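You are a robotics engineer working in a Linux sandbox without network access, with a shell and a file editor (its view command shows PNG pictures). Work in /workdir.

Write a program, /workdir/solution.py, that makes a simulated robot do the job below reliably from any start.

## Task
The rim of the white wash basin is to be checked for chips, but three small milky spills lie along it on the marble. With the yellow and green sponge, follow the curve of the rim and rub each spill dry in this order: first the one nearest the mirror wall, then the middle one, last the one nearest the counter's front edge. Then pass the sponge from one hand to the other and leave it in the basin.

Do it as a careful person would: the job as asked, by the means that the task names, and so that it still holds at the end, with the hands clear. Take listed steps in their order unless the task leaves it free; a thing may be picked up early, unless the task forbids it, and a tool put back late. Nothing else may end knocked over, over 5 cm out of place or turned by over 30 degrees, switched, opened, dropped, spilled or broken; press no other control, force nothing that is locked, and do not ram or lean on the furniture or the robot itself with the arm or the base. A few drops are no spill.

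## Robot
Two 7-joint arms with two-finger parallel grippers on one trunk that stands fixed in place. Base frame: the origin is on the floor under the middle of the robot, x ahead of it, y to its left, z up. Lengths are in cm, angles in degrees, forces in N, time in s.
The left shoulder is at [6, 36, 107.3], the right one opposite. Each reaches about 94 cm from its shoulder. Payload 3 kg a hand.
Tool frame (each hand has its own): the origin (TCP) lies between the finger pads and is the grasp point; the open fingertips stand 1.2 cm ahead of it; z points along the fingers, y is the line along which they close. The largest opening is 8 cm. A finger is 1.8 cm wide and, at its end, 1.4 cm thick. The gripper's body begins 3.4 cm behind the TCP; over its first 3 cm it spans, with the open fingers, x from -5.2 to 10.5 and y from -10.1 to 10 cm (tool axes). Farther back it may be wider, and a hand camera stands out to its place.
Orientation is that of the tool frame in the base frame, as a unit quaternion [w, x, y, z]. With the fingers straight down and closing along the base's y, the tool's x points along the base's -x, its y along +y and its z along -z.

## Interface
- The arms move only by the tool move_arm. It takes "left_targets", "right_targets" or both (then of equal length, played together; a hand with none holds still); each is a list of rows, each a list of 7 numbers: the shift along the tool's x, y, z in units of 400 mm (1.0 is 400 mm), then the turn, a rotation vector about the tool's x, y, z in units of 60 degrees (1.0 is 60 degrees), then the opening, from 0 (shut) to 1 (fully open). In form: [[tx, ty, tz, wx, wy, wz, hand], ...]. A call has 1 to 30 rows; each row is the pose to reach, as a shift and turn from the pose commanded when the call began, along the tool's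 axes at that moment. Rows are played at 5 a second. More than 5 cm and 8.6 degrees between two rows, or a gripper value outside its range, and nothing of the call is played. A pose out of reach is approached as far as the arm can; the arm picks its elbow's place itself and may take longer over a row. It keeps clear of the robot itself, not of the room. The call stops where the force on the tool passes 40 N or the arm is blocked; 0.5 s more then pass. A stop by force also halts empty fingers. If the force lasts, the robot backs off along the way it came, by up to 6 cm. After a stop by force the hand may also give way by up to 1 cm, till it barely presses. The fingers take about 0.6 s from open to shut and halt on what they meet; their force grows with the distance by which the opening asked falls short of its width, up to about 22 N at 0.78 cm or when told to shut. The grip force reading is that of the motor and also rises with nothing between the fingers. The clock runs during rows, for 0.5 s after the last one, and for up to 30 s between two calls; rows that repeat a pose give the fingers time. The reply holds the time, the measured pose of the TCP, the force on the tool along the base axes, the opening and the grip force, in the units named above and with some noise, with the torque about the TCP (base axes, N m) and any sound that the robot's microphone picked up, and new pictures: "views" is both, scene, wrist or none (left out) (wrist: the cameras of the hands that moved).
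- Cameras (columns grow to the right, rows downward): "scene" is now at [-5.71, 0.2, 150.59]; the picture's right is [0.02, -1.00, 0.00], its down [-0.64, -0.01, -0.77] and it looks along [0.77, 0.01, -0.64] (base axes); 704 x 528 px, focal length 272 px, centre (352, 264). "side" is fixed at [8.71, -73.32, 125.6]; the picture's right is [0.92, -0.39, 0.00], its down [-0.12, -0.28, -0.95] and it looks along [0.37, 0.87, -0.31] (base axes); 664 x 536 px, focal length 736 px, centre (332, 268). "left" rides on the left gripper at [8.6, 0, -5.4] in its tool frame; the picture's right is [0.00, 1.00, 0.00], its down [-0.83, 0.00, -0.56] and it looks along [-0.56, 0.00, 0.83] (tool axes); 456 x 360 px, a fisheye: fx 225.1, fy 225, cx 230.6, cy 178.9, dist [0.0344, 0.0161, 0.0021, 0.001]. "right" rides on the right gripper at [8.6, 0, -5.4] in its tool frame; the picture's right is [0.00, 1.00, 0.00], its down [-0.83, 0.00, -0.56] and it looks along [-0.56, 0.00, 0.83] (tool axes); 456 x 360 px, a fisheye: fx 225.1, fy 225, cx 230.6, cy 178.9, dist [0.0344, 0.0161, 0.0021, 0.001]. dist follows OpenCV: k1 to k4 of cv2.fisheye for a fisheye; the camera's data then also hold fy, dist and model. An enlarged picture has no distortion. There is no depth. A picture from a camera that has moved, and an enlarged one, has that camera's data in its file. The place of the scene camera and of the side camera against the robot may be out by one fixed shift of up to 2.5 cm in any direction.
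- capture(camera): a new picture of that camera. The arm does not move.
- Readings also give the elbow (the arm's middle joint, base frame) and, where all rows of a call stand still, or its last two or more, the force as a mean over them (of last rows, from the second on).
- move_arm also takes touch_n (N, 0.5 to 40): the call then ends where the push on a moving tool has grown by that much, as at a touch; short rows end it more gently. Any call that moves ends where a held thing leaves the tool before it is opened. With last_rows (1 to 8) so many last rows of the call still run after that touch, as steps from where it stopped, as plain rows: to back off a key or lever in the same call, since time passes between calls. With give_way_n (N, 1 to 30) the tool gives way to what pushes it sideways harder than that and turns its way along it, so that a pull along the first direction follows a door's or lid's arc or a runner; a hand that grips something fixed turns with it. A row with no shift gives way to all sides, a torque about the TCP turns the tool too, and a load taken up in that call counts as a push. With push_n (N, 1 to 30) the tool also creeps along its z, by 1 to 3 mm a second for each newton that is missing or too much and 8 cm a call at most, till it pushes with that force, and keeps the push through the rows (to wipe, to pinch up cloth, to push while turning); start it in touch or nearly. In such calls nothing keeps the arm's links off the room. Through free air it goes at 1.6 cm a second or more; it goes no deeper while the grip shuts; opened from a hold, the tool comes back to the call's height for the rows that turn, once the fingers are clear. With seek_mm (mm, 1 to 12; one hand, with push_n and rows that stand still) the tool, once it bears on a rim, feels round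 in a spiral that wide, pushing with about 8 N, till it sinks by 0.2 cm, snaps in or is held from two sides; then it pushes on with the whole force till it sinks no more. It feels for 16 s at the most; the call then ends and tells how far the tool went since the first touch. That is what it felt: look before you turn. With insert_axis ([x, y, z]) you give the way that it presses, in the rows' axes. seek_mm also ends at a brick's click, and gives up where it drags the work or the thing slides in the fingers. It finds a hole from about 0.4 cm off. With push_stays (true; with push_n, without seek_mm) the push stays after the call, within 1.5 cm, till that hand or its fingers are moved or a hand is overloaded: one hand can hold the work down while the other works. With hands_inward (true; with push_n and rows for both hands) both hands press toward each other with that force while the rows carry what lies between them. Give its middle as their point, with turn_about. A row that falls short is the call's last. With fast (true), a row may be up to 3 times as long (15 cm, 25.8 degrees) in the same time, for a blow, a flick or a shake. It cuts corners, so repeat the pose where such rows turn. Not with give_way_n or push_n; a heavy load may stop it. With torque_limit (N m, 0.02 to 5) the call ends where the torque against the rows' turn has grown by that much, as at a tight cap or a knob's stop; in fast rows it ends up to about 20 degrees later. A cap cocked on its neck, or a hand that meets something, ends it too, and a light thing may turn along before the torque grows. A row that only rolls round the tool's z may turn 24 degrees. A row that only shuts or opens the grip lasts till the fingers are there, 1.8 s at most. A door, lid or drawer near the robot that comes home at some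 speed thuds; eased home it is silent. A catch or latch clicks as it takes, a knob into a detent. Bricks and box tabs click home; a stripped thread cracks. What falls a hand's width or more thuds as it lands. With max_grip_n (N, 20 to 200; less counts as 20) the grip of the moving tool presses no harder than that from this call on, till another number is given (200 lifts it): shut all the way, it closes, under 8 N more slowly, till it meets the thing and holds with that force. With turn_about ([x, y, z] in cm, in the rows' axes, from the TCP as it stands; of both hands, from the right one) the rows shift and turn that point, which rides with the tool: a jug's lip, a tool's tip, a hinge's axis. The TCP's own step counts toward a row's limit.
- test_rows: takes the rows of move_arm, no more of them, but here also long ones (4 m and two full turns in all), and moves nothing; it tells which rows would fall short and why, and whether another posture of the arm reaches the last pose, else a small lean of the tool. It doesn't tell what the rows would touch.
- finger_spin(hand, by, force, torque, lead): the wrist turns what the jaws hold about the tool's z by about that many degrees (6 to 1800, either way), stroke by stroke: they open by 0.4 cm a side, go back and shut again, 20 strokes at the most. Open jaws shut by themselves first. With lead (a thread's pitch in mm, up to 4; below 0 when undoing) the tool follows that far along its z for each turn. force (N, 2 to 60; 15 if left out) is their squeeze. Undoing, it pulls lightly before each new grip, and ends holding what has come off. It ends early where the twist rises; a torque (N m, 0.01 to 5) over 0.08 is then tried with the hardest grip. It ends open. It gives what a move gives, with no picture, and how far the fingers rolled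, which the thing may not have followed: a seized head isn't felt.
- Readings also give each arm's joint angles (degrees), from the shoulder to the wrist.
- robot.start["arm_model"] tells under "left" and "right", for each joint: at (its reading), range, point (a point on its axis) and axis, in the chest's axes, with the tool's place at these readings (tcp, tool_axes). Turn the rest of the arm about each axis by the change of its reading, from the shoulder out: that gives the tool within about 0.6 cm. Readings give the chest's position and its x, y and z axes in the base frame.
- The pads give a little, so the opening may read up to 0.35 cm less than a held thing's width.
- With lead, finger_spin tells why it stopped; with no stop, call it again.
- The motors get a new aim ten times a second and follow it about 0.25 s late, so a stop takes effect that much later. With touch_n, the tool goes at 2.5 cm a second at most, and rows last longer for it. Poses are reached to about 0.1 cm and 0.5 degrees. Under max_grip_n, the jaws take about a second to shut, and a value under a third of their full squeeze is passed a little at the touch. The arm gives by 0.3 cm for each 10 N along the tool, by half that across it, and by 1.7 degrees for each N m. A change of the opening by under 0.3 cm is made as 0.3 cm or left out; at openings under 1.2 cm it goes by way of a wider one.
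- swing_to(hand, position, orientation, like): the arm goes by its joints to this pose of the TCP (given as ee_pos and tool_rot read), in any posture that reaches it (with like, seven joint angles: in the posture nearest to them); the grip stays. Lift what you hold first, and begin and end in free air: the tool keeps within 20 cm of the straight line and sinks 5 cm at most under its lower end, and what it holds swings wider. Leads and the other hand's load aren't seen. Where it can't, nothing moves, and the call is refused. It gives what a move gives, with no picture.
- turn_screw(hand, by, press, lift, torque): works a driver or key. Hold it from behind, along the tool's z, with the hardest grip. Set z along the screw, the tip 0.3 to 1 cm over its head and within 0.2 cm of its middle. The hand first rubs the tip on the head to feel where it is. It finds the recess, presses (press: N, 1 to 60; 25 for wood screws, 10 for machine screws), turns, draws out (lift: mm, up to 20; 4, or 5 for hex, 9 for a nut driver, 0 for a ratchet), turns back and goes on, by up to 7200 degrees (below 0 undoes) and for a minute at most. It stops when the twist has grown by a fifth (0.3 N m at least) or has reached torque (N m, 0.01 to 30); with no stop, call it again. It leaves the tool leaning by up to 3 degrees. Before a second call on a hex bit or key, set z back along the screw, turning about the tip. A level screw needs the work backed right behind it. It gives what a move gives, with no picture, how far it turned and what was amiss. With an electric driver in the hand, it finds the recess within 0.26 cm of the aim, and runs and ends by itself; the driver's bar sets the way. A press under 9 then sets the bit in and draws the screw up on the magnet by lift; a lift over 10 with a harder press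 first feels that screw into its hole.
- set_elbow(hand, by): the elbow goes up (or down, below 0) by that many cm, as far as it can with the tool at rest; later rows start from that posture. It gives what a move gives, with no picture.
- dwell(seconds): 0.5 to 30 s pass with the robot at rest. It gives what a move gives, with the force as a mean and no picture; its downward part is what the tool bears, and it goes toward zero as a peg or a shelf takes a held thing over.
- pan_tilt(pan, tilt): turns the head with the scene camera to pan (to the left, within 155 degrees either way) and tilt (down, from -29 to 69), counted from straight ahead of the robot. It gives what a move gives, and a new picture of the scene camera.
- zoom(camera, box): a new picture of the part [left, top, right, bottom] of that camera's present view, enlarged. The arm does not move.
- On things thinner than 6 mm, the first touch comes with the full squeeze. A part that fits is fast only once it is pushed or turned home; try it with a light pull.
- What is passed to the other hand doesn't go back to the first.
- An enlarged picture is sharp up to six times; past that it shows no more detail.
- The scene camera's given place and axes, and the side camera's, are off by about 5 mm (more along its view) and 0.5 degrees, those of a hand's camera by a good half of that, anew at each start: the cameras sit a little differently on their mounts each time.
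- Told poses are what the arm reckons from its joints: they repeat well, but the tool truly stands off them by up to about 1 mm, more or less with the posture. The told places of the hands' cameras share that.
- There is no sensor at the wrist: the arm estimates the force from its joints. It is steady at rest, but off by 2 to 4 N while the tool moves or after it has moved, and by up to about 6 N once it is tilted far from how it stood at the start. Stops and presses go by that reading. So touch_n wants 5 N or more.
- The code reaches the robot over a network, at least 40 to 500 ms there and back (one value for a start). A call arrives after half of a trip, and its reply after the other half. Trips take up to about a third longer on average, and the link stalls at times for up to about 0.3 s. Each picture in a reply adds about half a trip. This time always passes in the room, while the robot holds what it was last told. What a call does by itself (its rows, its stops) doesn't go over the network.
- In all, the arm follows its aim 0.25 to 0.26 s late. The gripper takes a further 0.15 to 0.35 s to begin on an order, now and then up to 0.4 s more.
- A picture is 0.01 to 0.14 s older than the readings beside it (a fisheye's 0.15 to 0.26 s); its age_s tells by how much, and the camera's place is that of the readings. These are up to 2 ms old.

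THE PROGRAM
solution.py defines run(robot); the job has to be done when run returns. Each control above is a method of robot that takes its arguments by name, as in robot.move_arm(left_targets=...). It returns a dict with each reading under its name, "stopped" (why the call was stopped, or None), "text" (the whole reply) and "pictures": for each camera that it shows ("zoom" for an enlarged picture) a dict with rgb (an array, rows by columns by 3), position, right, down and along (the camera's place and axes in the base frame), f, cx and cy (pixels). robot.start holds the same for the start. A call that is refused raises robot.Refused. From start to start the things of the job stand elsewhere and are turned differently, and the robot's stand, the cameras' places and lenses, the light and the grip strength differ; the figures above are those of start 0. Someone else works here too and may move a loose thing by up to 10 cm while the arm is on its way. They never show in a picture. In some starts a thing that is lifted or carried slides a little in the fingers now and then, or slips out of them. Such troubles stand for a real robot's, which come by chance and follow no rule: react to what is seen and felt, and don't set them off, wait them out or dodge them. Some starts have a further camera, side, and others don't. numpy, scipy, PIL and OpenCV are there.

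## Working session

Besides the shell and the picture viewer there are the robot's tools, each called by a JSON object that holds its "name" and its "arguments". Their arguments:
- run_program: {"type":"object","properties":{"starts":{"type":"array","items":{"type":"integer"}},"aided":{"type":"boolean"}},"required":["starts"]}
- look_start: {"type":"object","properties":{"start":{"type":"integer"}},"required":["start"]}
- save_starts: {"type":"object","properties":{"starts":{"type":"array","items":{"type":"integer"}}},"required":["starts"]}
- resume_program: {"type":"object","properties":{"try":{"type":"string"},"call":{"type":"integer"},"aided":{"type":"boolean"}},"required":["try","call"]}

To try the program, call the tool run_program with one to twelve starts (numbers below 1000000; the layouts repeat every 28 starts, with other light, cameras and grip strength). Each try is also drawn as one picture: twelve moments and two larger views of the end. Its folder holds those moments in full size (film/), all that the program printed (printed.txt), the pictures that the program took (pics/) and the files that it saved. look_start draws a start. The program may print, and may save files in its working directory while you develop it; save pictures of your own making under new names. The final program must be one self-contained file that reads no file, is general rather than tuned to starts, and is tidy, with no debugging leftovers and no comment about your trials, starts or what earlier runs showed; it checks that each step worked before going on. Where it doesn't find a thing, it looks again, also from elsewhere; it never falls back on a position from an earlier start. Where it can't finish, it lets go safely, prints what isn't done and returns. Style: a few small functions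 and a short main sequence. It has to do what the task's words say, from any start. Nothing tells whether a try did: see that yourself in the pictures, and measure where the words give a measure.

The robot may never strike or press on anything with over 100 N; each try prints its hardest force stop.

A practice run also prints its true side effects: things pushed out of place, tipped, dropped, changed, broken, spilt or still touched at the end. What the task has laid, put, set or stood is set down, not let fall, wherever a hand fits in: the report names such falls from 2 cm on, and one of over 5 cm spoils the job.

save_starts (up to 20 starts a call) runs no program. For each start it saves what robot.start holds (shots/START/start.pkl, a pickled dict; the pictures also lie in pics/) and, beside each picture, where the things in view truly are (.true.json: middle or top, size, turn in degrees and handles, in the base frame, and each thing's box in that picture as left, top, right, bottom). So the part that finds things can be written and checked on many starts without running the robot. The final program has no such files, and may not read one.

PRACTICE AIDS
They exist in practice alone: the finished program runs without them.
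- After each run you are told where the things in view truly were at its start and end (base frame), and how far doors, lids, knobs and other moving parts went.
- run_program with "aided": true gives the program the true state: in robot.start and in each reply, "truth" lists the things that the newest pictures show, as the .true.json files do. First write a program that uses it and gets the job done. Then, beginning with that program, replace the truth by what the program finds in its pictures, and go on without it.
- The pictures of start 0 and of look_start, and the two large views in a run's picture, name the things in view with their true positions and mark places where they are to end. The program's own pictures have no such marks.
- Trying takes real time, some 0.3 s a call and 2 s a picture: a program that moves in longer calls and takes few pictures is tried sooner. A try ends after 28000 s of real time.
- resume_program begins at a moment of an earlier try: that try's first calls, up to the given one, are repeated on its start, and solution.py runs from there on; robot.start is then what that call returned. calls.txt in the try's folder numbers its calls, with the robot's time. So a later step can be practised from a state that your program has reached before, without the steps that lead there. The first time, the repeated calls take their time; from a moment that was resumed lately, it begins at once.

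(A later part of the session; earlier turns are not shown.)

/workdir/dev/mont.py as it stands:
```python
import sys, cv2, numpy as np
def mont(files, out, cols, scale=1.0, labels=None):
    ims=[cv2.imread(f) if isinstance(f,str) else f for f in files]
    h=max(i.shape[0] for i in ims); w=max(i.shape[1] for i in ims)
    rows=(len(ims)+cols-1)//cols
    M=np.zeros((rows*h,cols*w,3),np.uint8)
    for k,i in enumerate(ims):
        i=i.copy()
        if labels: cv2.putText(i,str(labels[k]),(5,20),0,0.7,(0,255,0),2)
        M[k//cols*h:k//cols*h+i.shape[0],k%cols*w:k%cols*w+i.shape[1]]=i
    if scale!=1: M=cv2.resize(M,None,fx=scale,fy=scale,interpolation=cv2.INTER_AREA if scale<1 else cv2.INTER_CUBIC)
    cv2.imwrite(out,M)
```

View /workdir/dev/m1.png

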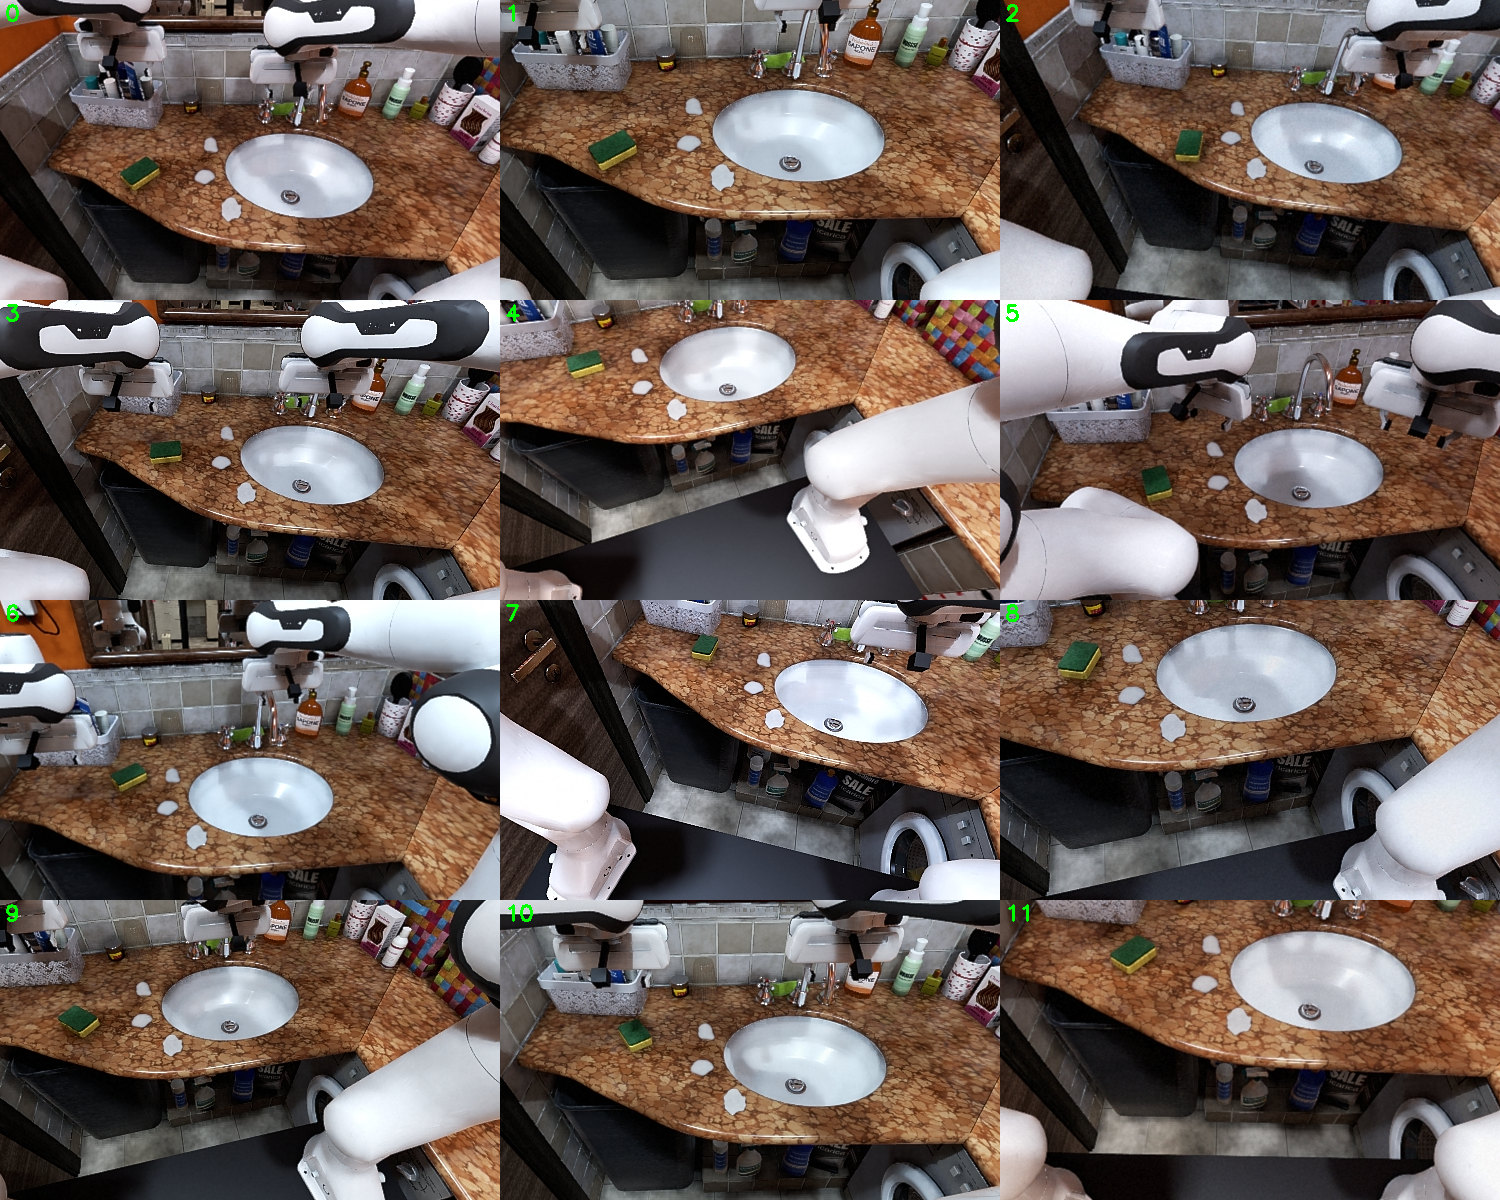

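View /workdir/dev/m2.png

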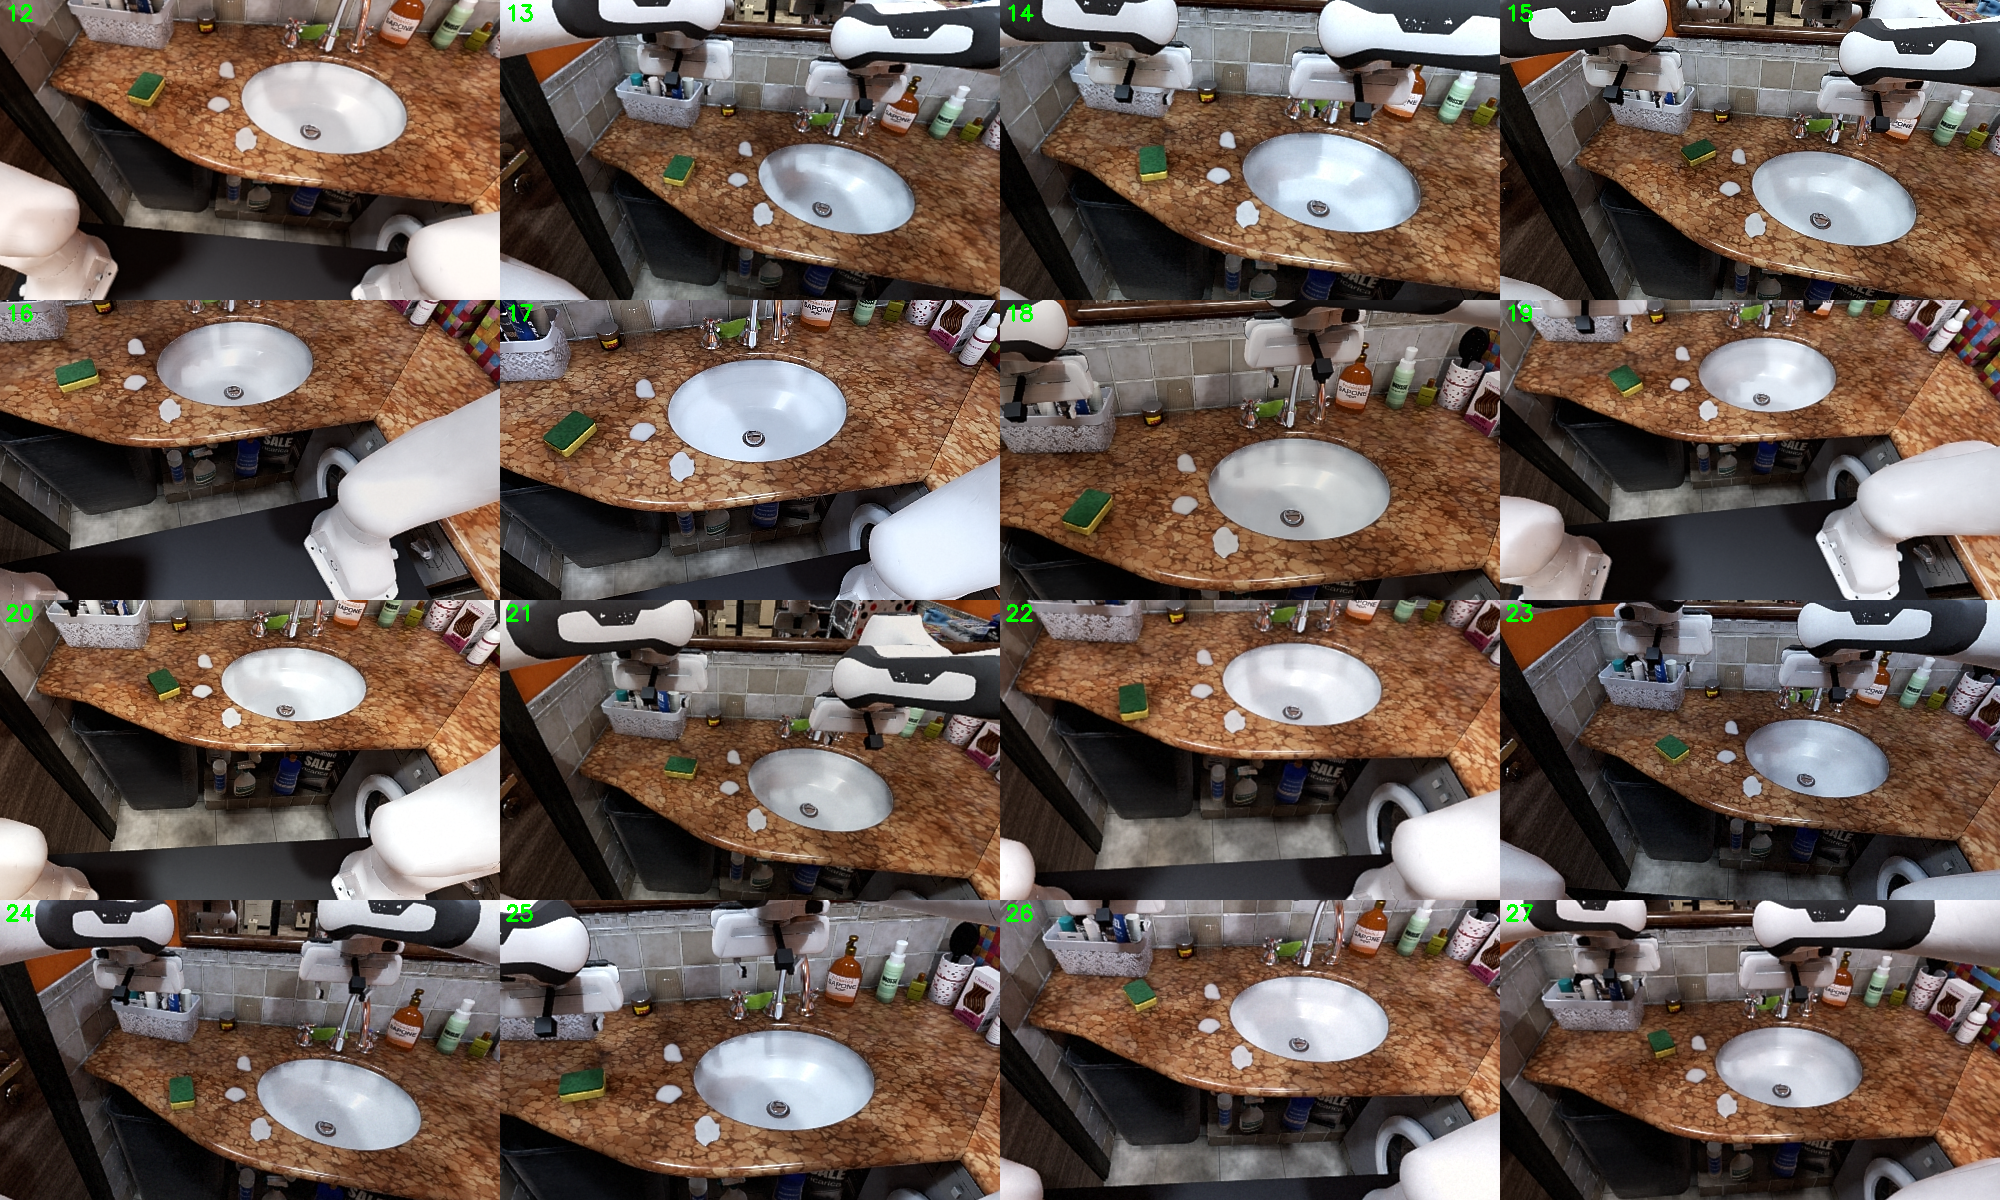

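{"name": "look_start", "arguments": {"start": 5}}

```text
time_s: 0.0
left_ee_pos: [36.05, 41.69, 111.95]
left_tool_rot: [-0.001, -0.001, 1.0, -0.001]
left_contact_force: [0.0, 0.0, 0.0]
left_ft_torque: [0.0, 0.0, 0.0]
left_opening: 8.01
left_finger_force: 0.0
left_joint angles: [-6.9, -46.9, -3.1, 152.2, -2.3, 74.7, -8.3]
left_elbow: [-11.4, 34.29, 134.88]
right_ee_pos: [48.4, 3.18, 116.94]
right_tool_rot: [0.0, 0.0, 1.0, 0.0]
right_contact_force: [0.0, 0.0, 0.0]
right_ft_torque: [0.0, 0.0, 0.0]
right_opening: 8.01
right_finger_force: 0.0
right_joint angles: [37.6, 2.6, 5.2, 100.8, -0.2, 76.6, 42.9]
right_elbow: [13.21, -29.5, 138.49]
chest position: [0.02, -0.0, 107.29]
chest axes: [[1.0, 0.0002, 0.0], [-0.0002, 1.0, 0.0], [0.0, 0.0, 1.0]]
head pan, tilt: [35.6, 37.0]
pictures: runs/003_start5/pics/000_scene.png, runs/003_start5/pics/000_right.png, runs/003_start5/pics/000_left.png, runs/003_start5/pics/000_side.png
```

```bash
cd /workdir; python3 -c "
import sys; sys.path.insert(0,'dev')
from mont import *
mont([f'shots/{s}/pics/000_{c}.png' for s in (5,33) for c in ('scene','side','left','right')],'dev/m1.png',4,0.75)
mont([f'shots/{s}/pics/000_{c}.png' for s in (0,) for c in ('scene','side','left','right')],'dev/m2.png',2,1.3)
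"; cat shots/5/pics/000_side.json; for s in 0 1 2 3 4 5 6 7 ; do cat shots/$s/pics/000_scene.json; echo; cat shots/$s/pics/000_left.json; echo; done; python3 -c "
import json,glob
T={}
for s in range(40):
  for f in glob.glob(f'shots/{s}/pics/*.true.json'):
    for t in json.load(open(f))['things']:
        if s in (0,12,17,28): T[t['name']]=t
for k,t in T.items():
    t.pop('box',None); print(t)
"
```

```text
{"position": [71.81, -43.29, 118.56], "right": [0.8953, 0.4454, 0.0], "down": [0.1137, -0.2285, -0.9669], "along": [-0.4307, 0.8657, -0.2552], "f": 736.3, "cx": 332.0, "cy": 268.0, "age_s": 0.114}{"position": [-5.71, 0.2, 150.59], "right": [0.0189, -0.9998, 0.0], "down": [-0.6427, -0.0122, -0.766], "along": [0.7659, 0.0145, -0.6428], "f": 272.5, "cx": 352.0, "cy": 264.0, "age_s": 0.031}
{"position": [46.99, 25.5, 123.8], "right": [-0.0, 1.0, 0.0011], "down": [0.8275, -0.0006, 0.5615], "along": [0.5615, 0.0008, -0.8275], "f": 225.1, "cx": 230.6, "cy": 178.9, "fy": 225.0, "dist": [0.0344, 0.0161, 0.0021, 0.001], "model": "fisheye", "age_s": 0.198}
{"position": [-6.19, -0.51, 149.8], "right": [-0.0511, -0.9987, 0.0], "down": [-0.6978, 0.0357, -0.7154], "along": [0.7145, -0.0365, -0.6987], "f": 340.6, "cx": 352.0, "cy": 264.0, "age_s": 0.043}
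{"position": [48.49, 32.19, 119.9], "right": [0.0011, 1.0, -0.0018], "down": [0.8267, 0.0001, 0.5628], "along": [0.5628, -0.0021, -0.8267], "f": 225.1, "cx": 230.6, "cy": 178.9, "fy": 225.0, "dist": [0.0344, 0.0161, 0.0021, 0.001], "model": "fisheye", "age_s": 0.173}
{"position": [-6.14, 1.23, 149.98], "right": [0.1187, -0.9929, 0.0], "down": [-0.6816, -0.0815, -0.7271], "along": [0.722, 0.0863, -0.6865], "f": 296.6, "cx": 352.0, "cy": 264.0, "age_s": 0.017}
{"position": [48.52, 33.34, 123.86], "right": [0.0015, 1.0, -0.0019], "down": [0.8265, -0.0002, 0.563], "along": [0.563, -0.0025, -0.8265], "f": 225.1, "cx": 230.6, "cy": 178.9, "fy": 225.0, "dist": [0.0344, 0.0161, 0.0021, 0.001], "model": "fisheye", "age_s": 0.19}
{"position": [-5.82, 0.74, 150.44], "right": [0.0684, -0.9977, 0.0], "down": [-0.6522, -0.0447, -0.7567], "along": [0.7549, 0.0517, -0.6537], "f": 269.2, "cx": 352.0, "cy": 264.0, "age_s": 0.021}
{"position": [36.93, 27.45, 119.11], "right": [0.0004, 1.0, 0.0011], "down": [0.8277, -0.0009, 0.5612], "along": [0.5612, 0.0007, -0.8277], "f": 225.1, "cx": 230.6, "cy": 178.9, "fy": 225.0, "dist": [0.0344, 0.0161, 0.0021, 0.001], "model": "fisheye", "age_s": 0.171}
{"position": [-8.18, -2.63, 147.79], "right": [-0.305, -0.9524, 0.0], "down": [-0.7944, 0.2544, -0.5516], "along": [0.5253, -0.1682, -0.8341], "f": 269.5, "cx": 352.0, "cy": 264.0, "age_s": 0.03}
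{"position": [45.56, 17.4, 124.04], "right": [-0.0, 1.0, -0.0016], "down": [0.8279, 0.0008, 0.5608], "along": [0.5608, -0.0013, -0.8279], "f": 225.1, "cx": 230.6, "cy": 178.9, "fy": 225.0, "dist": [0.0344, 0.0161, 0.0021, 0.001], "model": "fisheye", "age_s": 0.238}
{"position": [-7.48, 6.38, 151.16], "right": [0.5821, -0.8131, 0.0], "down": [-0.4897, -0.3506, -0.7983], "along": [0.6491, 0.4647, -0.6023], "f": 307.2, "cx": 352.0, "cy": 264.0, "age_s": 0.052}
{"position": [27.5, 41.62, 117.36], "right": [-0.0012, 1.0, -0.0011], "down": [0.8272, 0.0015, 0.5619], "along": [0.5619, -0.0003, -0.8272], "f": 225.1, "cx": 230.6, "cy": 178.9, "fy": 225.0, "dist": [0.0344, 0.0161, 0.0021, 0.001], "model": "fisheye", "age_s": 0.217}
{"position": [-5.13, -1.33, 152.05], "right": [-0.118, -0.993, 0.0], "down": [-0.5324, 0.0633, -0.8441], "along": [0.8382, -0.0996, -0.5362], "f": 294.2, "cx": 352.0, "cy": 264.0, "age_s": 0.028}
{"position": [44.07, 29.77, 116.75], "right": [-0.0, 1.0, -0.0002], "down": [0.8272, 0.0002, 0.5619], "along": [0.5619, -0.0001, -0.8272], "f": 225.1, "cx": 230.6, "cy": 178.9, "fy": 225.0, "dist": [0.0344, 0.0161, 0.0021, 0.001], "model": "fisheye", "age_s": 0.194}
{"position": [-7.44, 2.23, 148.45], "right": [0.2416, -0.9704, 0.0], "down": [-0.7674, -0.1911, -0.612], "along": [0.5939, 0.1479, -0.7908], "f": 280.1, "cx": 352.0, "cy": 264.0, "age_s": 0.133}
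{"position": [48.34, 28.89, 121.05], "right": [-0.0008, 1.0, -0.0], "down": [0.8269, 0.0006, 0.5624], "along": [0.5624, 0.0004, -0.8269], "f": 225.1, "cx": 230.6, "cy": 178.9, "fy": 225.0, "dist": [0.0344, 0.0161, 0.0021, 0.001], "model": "fisheye", "age_s": 0.24}
{'name': 'sponge', 'centre': [45.7, 25.6, 91.1], 'corners': [[47.1, 20.4, 91.2], [51.0, 24.9, 89.8], [44.3, 30.8, 89.8], [40.4, 26.3, 89.8]], 'top_z': 92.7}
{'name': 'wash basin', 'top': [51.5, -21.5, 73.8], 'size': [15.7, 19.4], 'yaw': -180.0}
{'name': 'hair gel tube', 'centre': [71.2, 31.4, 101.5], 'size': [6.6, 4.6, 23.2], 'yaw': -135.0, 'tilt': 0, 'foot_top_z': [89.9, 113.1]}
{'name': 'basin hot tap', 'centre': [75.5, -13.8, 95.9], 'handles': [[75.5, -13.8, 96.1]], 'moves': 'turns', 'axis': [0.0, 0.0, 1.0], 'pivot': [75.5, -13.8, 89.5], 'now': 0.0, 'shut_open': [0.0, 180.0]}
{'name': 'herb tonic bottle', 'centre': [75.7, 28.5, 97.9], 'size': [4.0, 3.9, 16.0], 'yaw': -110.0, 'tilt': 0, 'foot_top_z': [89.9, 105.9]}
{'name': 'deodorant stick', 'centre': [71.4, 39.3, 98.5], 'size': [3.6, 3.5, 17.2], 'yaw': -110.0, 'tilt': 0, 'foot_top_z': [89.9, 107.1]}
{'name': 'body foam can', 'centre': [76.3, 35.0, 100.3], 'size': [5.8, 5.7, 20.8], 'yaw': -110.0, 'tilt': 0, 'foot_top_z': [89.9, 110.7]}
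{'name': 'basin plug rod', 'centre': [75.4, -24.3, 95.8], 'handles': [[75.4, -24.3, 95.9]], 'moves': 'slides', 'axis': [0.0, 0.0, 1.0], 'now': -0.0, 'shut_open': [0.0, 2.0]}
{'name': 'mouthwash bottle', 'centre': [76.6, 42.5, 100.1], 'size': [6.8, 4.2, 20.5], 'yaw': -100.0, 'tilt': 0, 'foot_top_z': [89.9, 110.4]}
{'name': 'lamp lead', 'centre': [79.2, 40.0, 138.1], 'corners': [[78.1, 35.0, 133.0], [81.8, 46.0, 138.0], [81.8, 46.0, 147.0], [78.1, 35.0, 133.0]], 'top_z': 147.0}
{'name': 'lace pattern basket', 'centre': [75.0, 39.2, 95.9], 'size': [13.5, 28.5, 12.8], 'yaw': 173.0, 'tilt': 0, 'foot_top_z': [89.5, 102.3]}
{'name': 'basin cold tap', 'centre': [74.7, -34.2, 95.9], 'handles': [[74.7, -34.2, 96.1]], 'moves': 'turns', 'axis': [0.0, 0.0, 1.0], 'pivot': [74.7, -34.2, 89.5], 'now': 0.0, 'shut_open': [0.0, 180.0]}
{'name': 'dental floss card', 'centre': [71.9, 45.8, 96.8], 'size': [7.2, 1.7, 13.8], 'yaw': -95.0, 'tilt': 0, 'foot_top_z': [89.9, 103.7]}
{'name': 'green basin cloth', 'centre': [80.8, -21.7, 90.5], 'corners': [[78.0, -28.9, 91.2], [83.1, -28.7, 91.6], [83.0, -14.7, 90.7], [77.4, -15.5, 91.0]], 'top_z': 92.3, 'own_corners': [[81.1, -14.8, 89.6], [80.9, -28.1, 89.6], [78.0, -28.9, 91.2], [77.4, -15.5, 91.0]], 'lies_open': 0.34}
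{'name': 'hair wax tin', 'centre': [80.4, 14.5, 92.3], 'size': [6.2, 6.0, 5.6], 'yaw': -120.0, 'tilt': 0, 'foot_top_z': [89.5, 95.1]}
{'name': 'ribbed rinse cup', 'centre': [79.4, 6.2, 95.8], 'size': [8.6, 8.4, 12.5], 'yaw': -180.0, 'tilt': 180, 'foot_top_z': [89.5, 102.0]}
{'name': 'soap pump', 'centre': [77.5, -45.2, 110.3], 'handles': [[77.9, -45.6, 111.2]], 'moves': 'slides', 'axis': [0.0, 0.0, -1.0], 'now': -0.0, 'shut_open': [0.0, 1.3]}
{'name': 'deodorant can', 'centre': [78.3, 49.1, 97.1], 'size': [4.4, 4.3, 14.5], 'yaw': -100.0, 'tilt': 0, 'foot_top_z': [89.9, 104.4]}
{'name': 'basin plug', 'centre': [51.5, -21.5, 74.8], 'moves': 'slides', 'axis': [0.0, 0.0, 1.0], 'now': 0.8, 'shut_open': [0.0, 0.8]}
```

View /workdir/dev/m1.png

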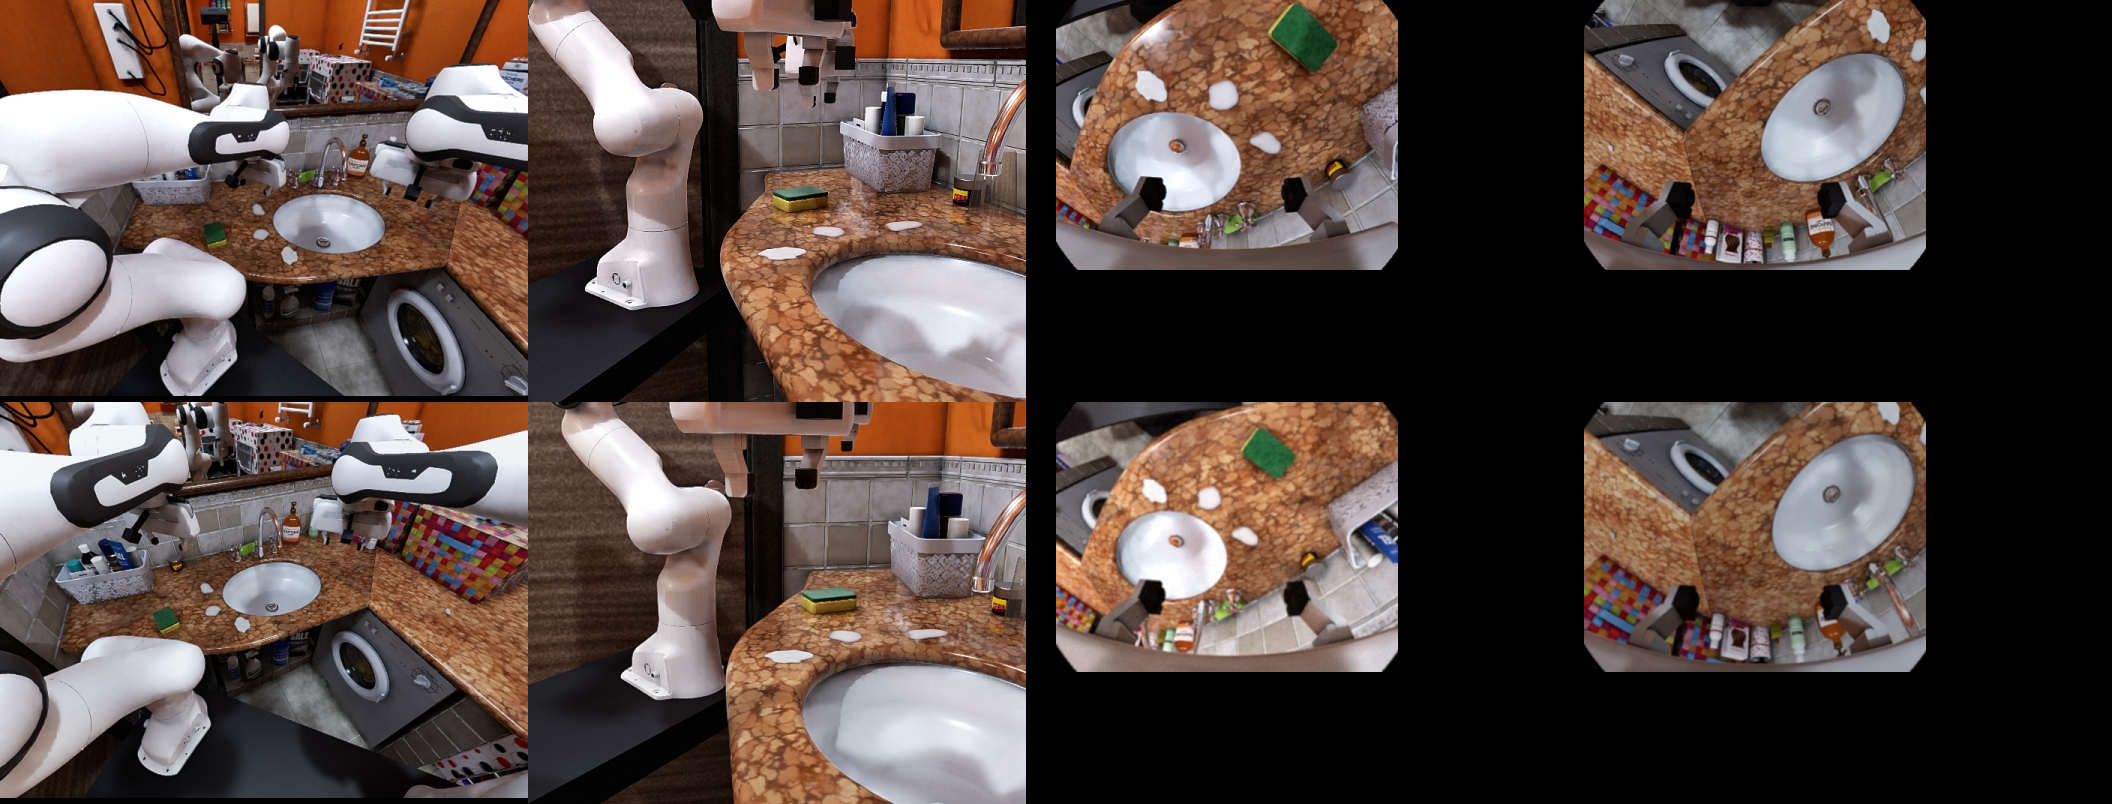

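View /workdir/dev/m2.png

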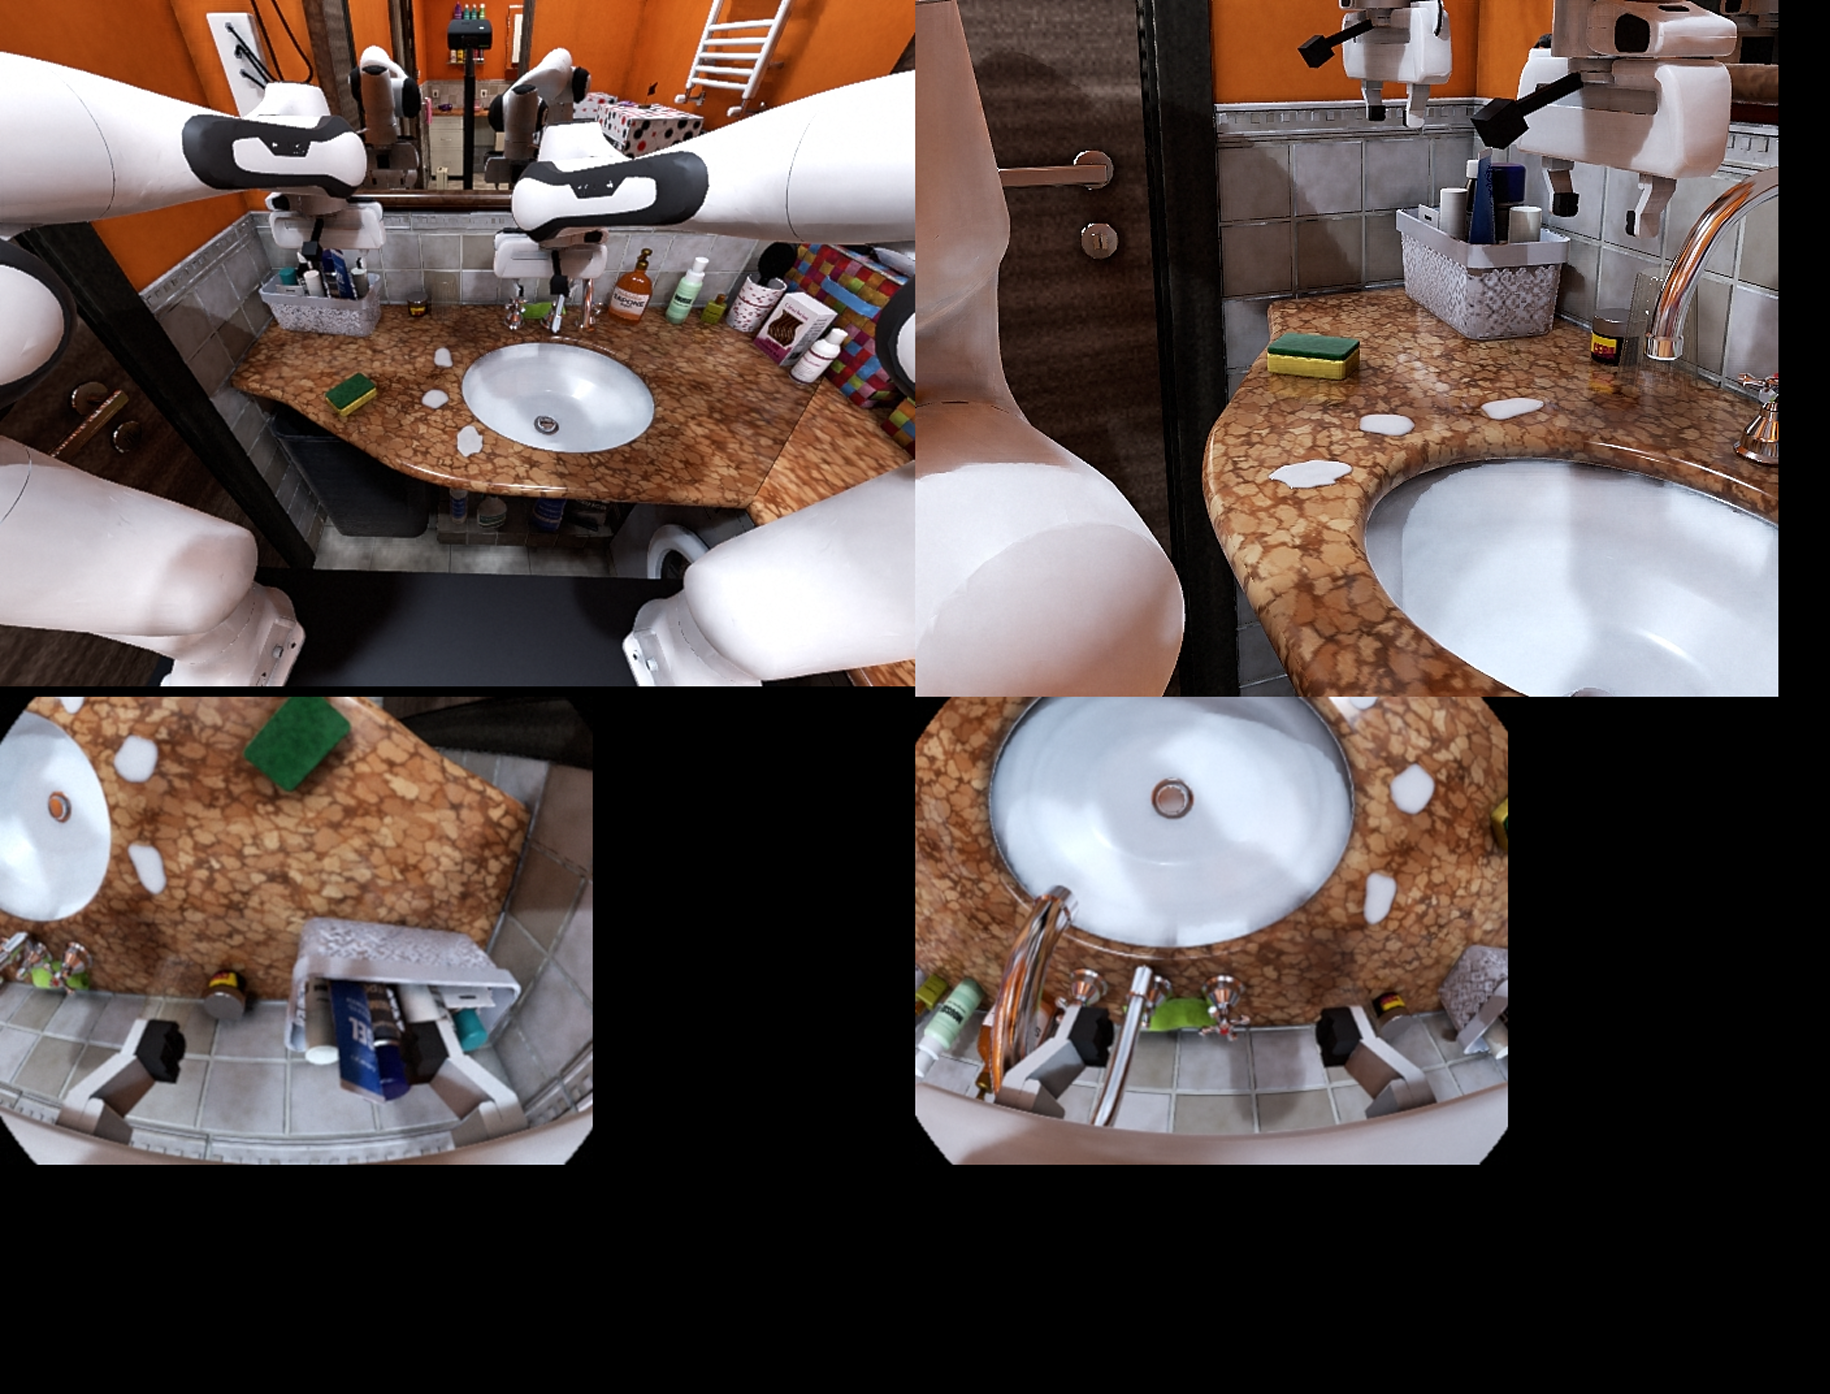

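```bash
cd /workdir; cat > dev/geo.py <<'E'
import pickle, json, glob, cv2, numpy as np
def load(s):
    d=pickle.load(open(f'/workdir/shots/{s}/start.pkl','rb'))
    T={}
    for f in glob.glob(f'/workdir/shots/{s}/pics/*.true.json'):
        for t in json.load(open(f))['things']: T[t['name']]=t
    return d,T
def loadpic(png):
    p=json.load(open(png[:-4]+'.json'))
    p={k:(np.array(v) if isinstance(v,list) else v) for k,v in p.items()}
    p['rgb']=cv2.imread(png)[:,:,::-1].copy()
    return p
def project(p,P):
    d=np.asarray(P,float)-p['position']
    x,y,z=d@p['right'],d@p['down'],d@p['along']
    if p.get('model')=='fisheye':
        r=np.hypot(x,y)+1e-9; t=np.arctan2(r,z); k=p['dist']; t2=t*t
        s=t*(1+t2*(k[0]+t2*(k[1]+t2*(k[2]+t2*k[3]))))/r
        return np.stack([p['cx']+p['f']*x*s,p['cy']+p['fy']*y*s],-1)
    z=np.maximum(z,1e-6)
    return np.stack([p['cx']+p['f']*x/z,p['cy']+p['f']*y/z],-1)
def ray(p,uv):
    uv=np.asarray(uv,float)
    x=(uv[...,0]-p['cx'])/p['f']; y=(uv[...,1]-p['cy'])/p.get('fy',p['f'])
    if p.get('model')=='fisheye':
        rd=np.hypot(x,y)+1e-9; t=rd.copy(); k=p['dist']
        for _ in range(10):
            t2=t*t; t=rd/(1+t2*(k[0]+t2*(k[1]+t2*(k[2]+t2*k[3]))))
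        x,y,z=x/rd*np.sin(t),y/rd*np.sin(t),np.cos(t)
    else: z=np.ones_like(x)
    d=x[...,None]*p['right']+y[...,None]*p['down']+z[...,None]*p['along']
    return d/np.linalg.norm(d,axis=-1,keepdims=True)
def tri(obs):
    A=np.zeros((3,3));b=np.zeros(3)
    for p,uv in obs:
        d=ray(p,uv); M=np.eye(3)-np.outer(d,d); A+=M;b+=M@p['position']
    X=np.linalg.solve(A,b)
    return X,[float(np.linalg.norm(project(p,X)-uv)) for p,uv in obs]
def ortho(p,z,x0,x1,y0,y1,res=0.1,grid=True):
    X,Y=np.meshgrid(np.arange(x1,x0,-res),np.arange(y1,y0,-res),indexing='ij')
    uv=project(p,np.stack([X,Y,np.full_like(X,z)],-1)).astype(np.float32)
    im=cv2.remap(p['rgb'][:,:,::-1].copy(),uv[...,0],uv[...,1],cv2.INTER_LINEAR)
    if grid:
        for x in range(int(np.ceil(x0/10))*10,int(x1)+1,10):
            r=int((x1-x)/res); cv2.line(im,(0,r),(im.shape[1],r),(255,255,0),1); cv2.putText(im,str(x),(2,r-2),0,.4,(0,255,255),1)
        for y in range(int(np.ceil(y0/10))*10,int(y1)+1,10):
            c=int((y1-y)/res); cv2.line(im,(c,0),(c,im.shape[0]),(255,255,0),1); cv2.putText(im,str(y),(c+2,12),0,.4,(0,255,255),1)
    return im
E
python3 -c "
import sys; sys.path.insert(0,'dev')
from mont import *; from geo import *
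d,T=load(0)
mont([ortho(d['pictures'][c],89.5,25,90,-50,45) for c in ('scene','side','left','right')],'dev/m1.png',2)
P=d['pictures']
print('outlet',tri([(P['side'],np.array([575,274.])),(P['right'],np.array([112,149.]))]))
"
```

```text
outlet (array([ 52.32583791, -24.85329371, 104.76725061]), [6.381422294648896, 6.786483781309069])
```

View /workdir/dev/m1.png

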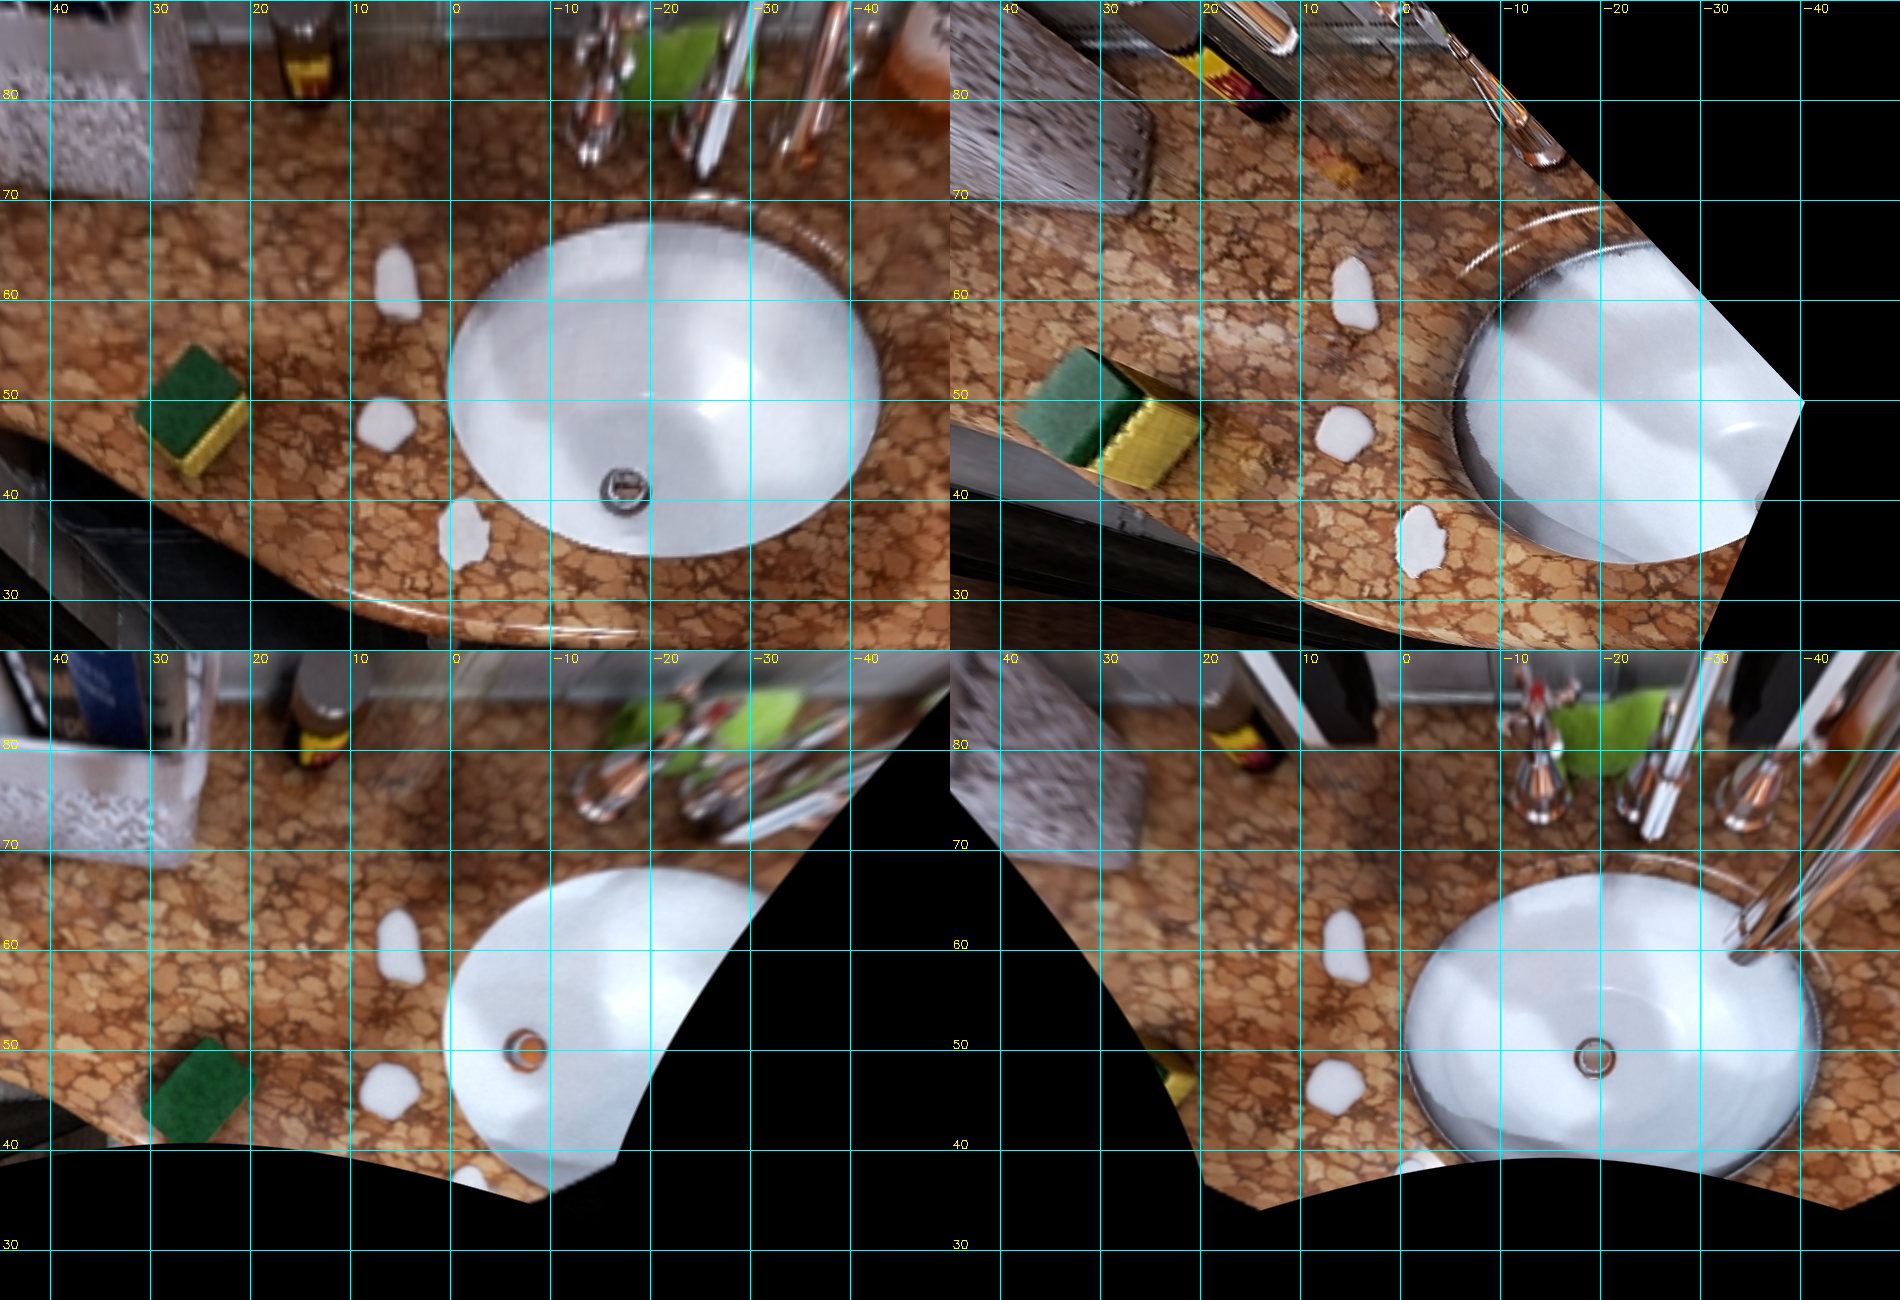

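```bash
cd /workdir; cat > dev/lib.py <<'E'
import numpy as np, cv2
from scipy.spatial.transform import Rotation as Rot
np.set_printoptions(precision=2, suppress=True, linewidth=200)
def down(yaw):
    return Rot.from_euler('z', yaw, degrees=True).as_matrix() @ np.diag([-1., 1., -1.])
def rot(axis, deg):
    a=np.array(axis,float); return Rot.from_rotvec(a/np.linalg.norm(a)*np.radians(deg)).as_matrix()
class Rig:
    def __init__(s, robot):
        s.robot=robot; s.now=robot.start; s.grip={h:min(1,s.now[h+'_opening']/8) for h in ('left','right')}
    def pose(s,h):
        w,x,y,z=s.now[h+'_tool_rot']
        return np.array(s.now[h+'_ee_pos'],float), Rot.from_quat([x,y,z,w]).as_matrix()
    def row(s,h,p,R):
        p0,R0=s.pose(h)
        return [*map(float,R0.T@(p-p0)/40), *map(float,np.degrees(Rot.from_matrix(R0.T@R).as_rotvec())/60), float(s.grip[h])]
    def line(s,h,pts,step=3.,turn=6.):
        p0,R0=s.pose(h); out=[]
        for p,R in pts:
            p=np.array(p,float); R=R0 if R is None else R
            rv=Rot.from_matrix(R0.T@R).as_rotvec()
            n=max(1,int(np.ceil(max(np.linalg.norm(p-p0)/step,np.degrees(np.linalg.norm(rv))/turn))))
            for k in range(1,n+1): out.append((p0+(p-p0)*k/n,R0@Rot.from_rotvec(rv*k/n).as_matrix()))
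            p0,R0=p,R
        return out
    def log(s,h,tag=''):
        n=s.now
        print(tag,'t',n['time_s'],h,'p',n[h+'_ee_pos'],'q',n[h+'_tool_rot'],'F',n[h+'_contact_force'],'o',n[h+'_opening'],'g',n[h+'_finger_force'],'J',n[h+'_joint angles'],'STOP' if n['stopped'] else '',n['stopped'] or '', extra(n['text']))
    def play(s,h,poses,tag='',**kw):
        while poses:
            part,poses=poses[:30],poses[30:]
            s.now=s.robot.move_arm(**{h+'_targets':[s.row(h,*q) for q in part]},**kw)
            s.log(h,tag)
            if s.now['stopped']: break
        return s.now
    def go(s,h,p,R=None,step=3.,turn=6.,tag='',**kw):
        return s.play(h,s.line(h,[(p,R)],step,turn),tag,**kw)
    def jaw(s,h,cm,n=3,**kw):
        s.grip[h]=cm/8
        s.now=s.robot.move_arm(**{h+'_targets':[[0,0,0,0,0,0,cm/8]]*n},**kw); s.log(h,'jaw'); return s.now
def extra(t):
    return ' | '.join(l for l in t.split('\n') if not l.startswith(('time_s','left_','right_','chest','head pan')))
E
cat > dev/e1.py <<'E'
def run(robot):
    g=Rig(robot)
    sp=[t for t in robot.start['truth'] if t['name']=='sponge'][0]
    c=np.array(sp['corners'])[:,:2]; e=[c[1]-c[0],c[2]-c[1]]; e=max(e,key=np.linalg.norm)
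    yaw=(np.degrees(np.arctan2(e[1],e[0]))+90)%180-90
    x,y,_=sp['centre']; print(yaw)
    g.go('left',[x,y,104],down(yaw),views='wrist')
    g.go('left',[x,y,96],views='wrist')
    g.go('left',[x,y,91.7],step=1.5,views='wrist')
    print(g.now['text'])
    for o in (6,5,4,0):
        g.jaw('left',o,views='wrist')
    robot.zoom(camera='side',box=[220,200,400,340])
    g.go('left',[x,y,96],step=1.5,views='wrist')
    print(g.now['truth'][0])
    g.go('left',[60.5,5.3,95],down(-90),views='wrist')
    robot.zoom(camera='side',box=[330,220,560,400])
    g.go('left',[60.5,5.3,93],step=1)
    for z in (92.2,91.8,91.6,91.4,91.2,91.0):
        g.go('left',[60.5,5.3,z],step=.3)
        g.now=robot.dwell(seconds=0.5); g.log('left','dwell')
    robot.zoom(camera='side',box=[330,220,560,400])
    g.go('left',[60.5,5.3,96],step=1)
    robot.zoom(camera='side',box=[330,220,560,400])
    for k in range(3):
        g.go('left',[60.5,5.3,91.3],step=1)
        g.play('left',g.line('left',[([62.5,5.3,91.3],None),([58.5,5.3,91.3],None),([60.5,5.3,91.3],None)],step=1),'rub')
        g.go('left',[60.5,5.3,97],step=1,views='wrist')
        robot.zoom(camera='side',box=[330,220,560,400])
E
cat dev/lib.py dev/e1.py > solution.py
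```

```text
(no output)
```

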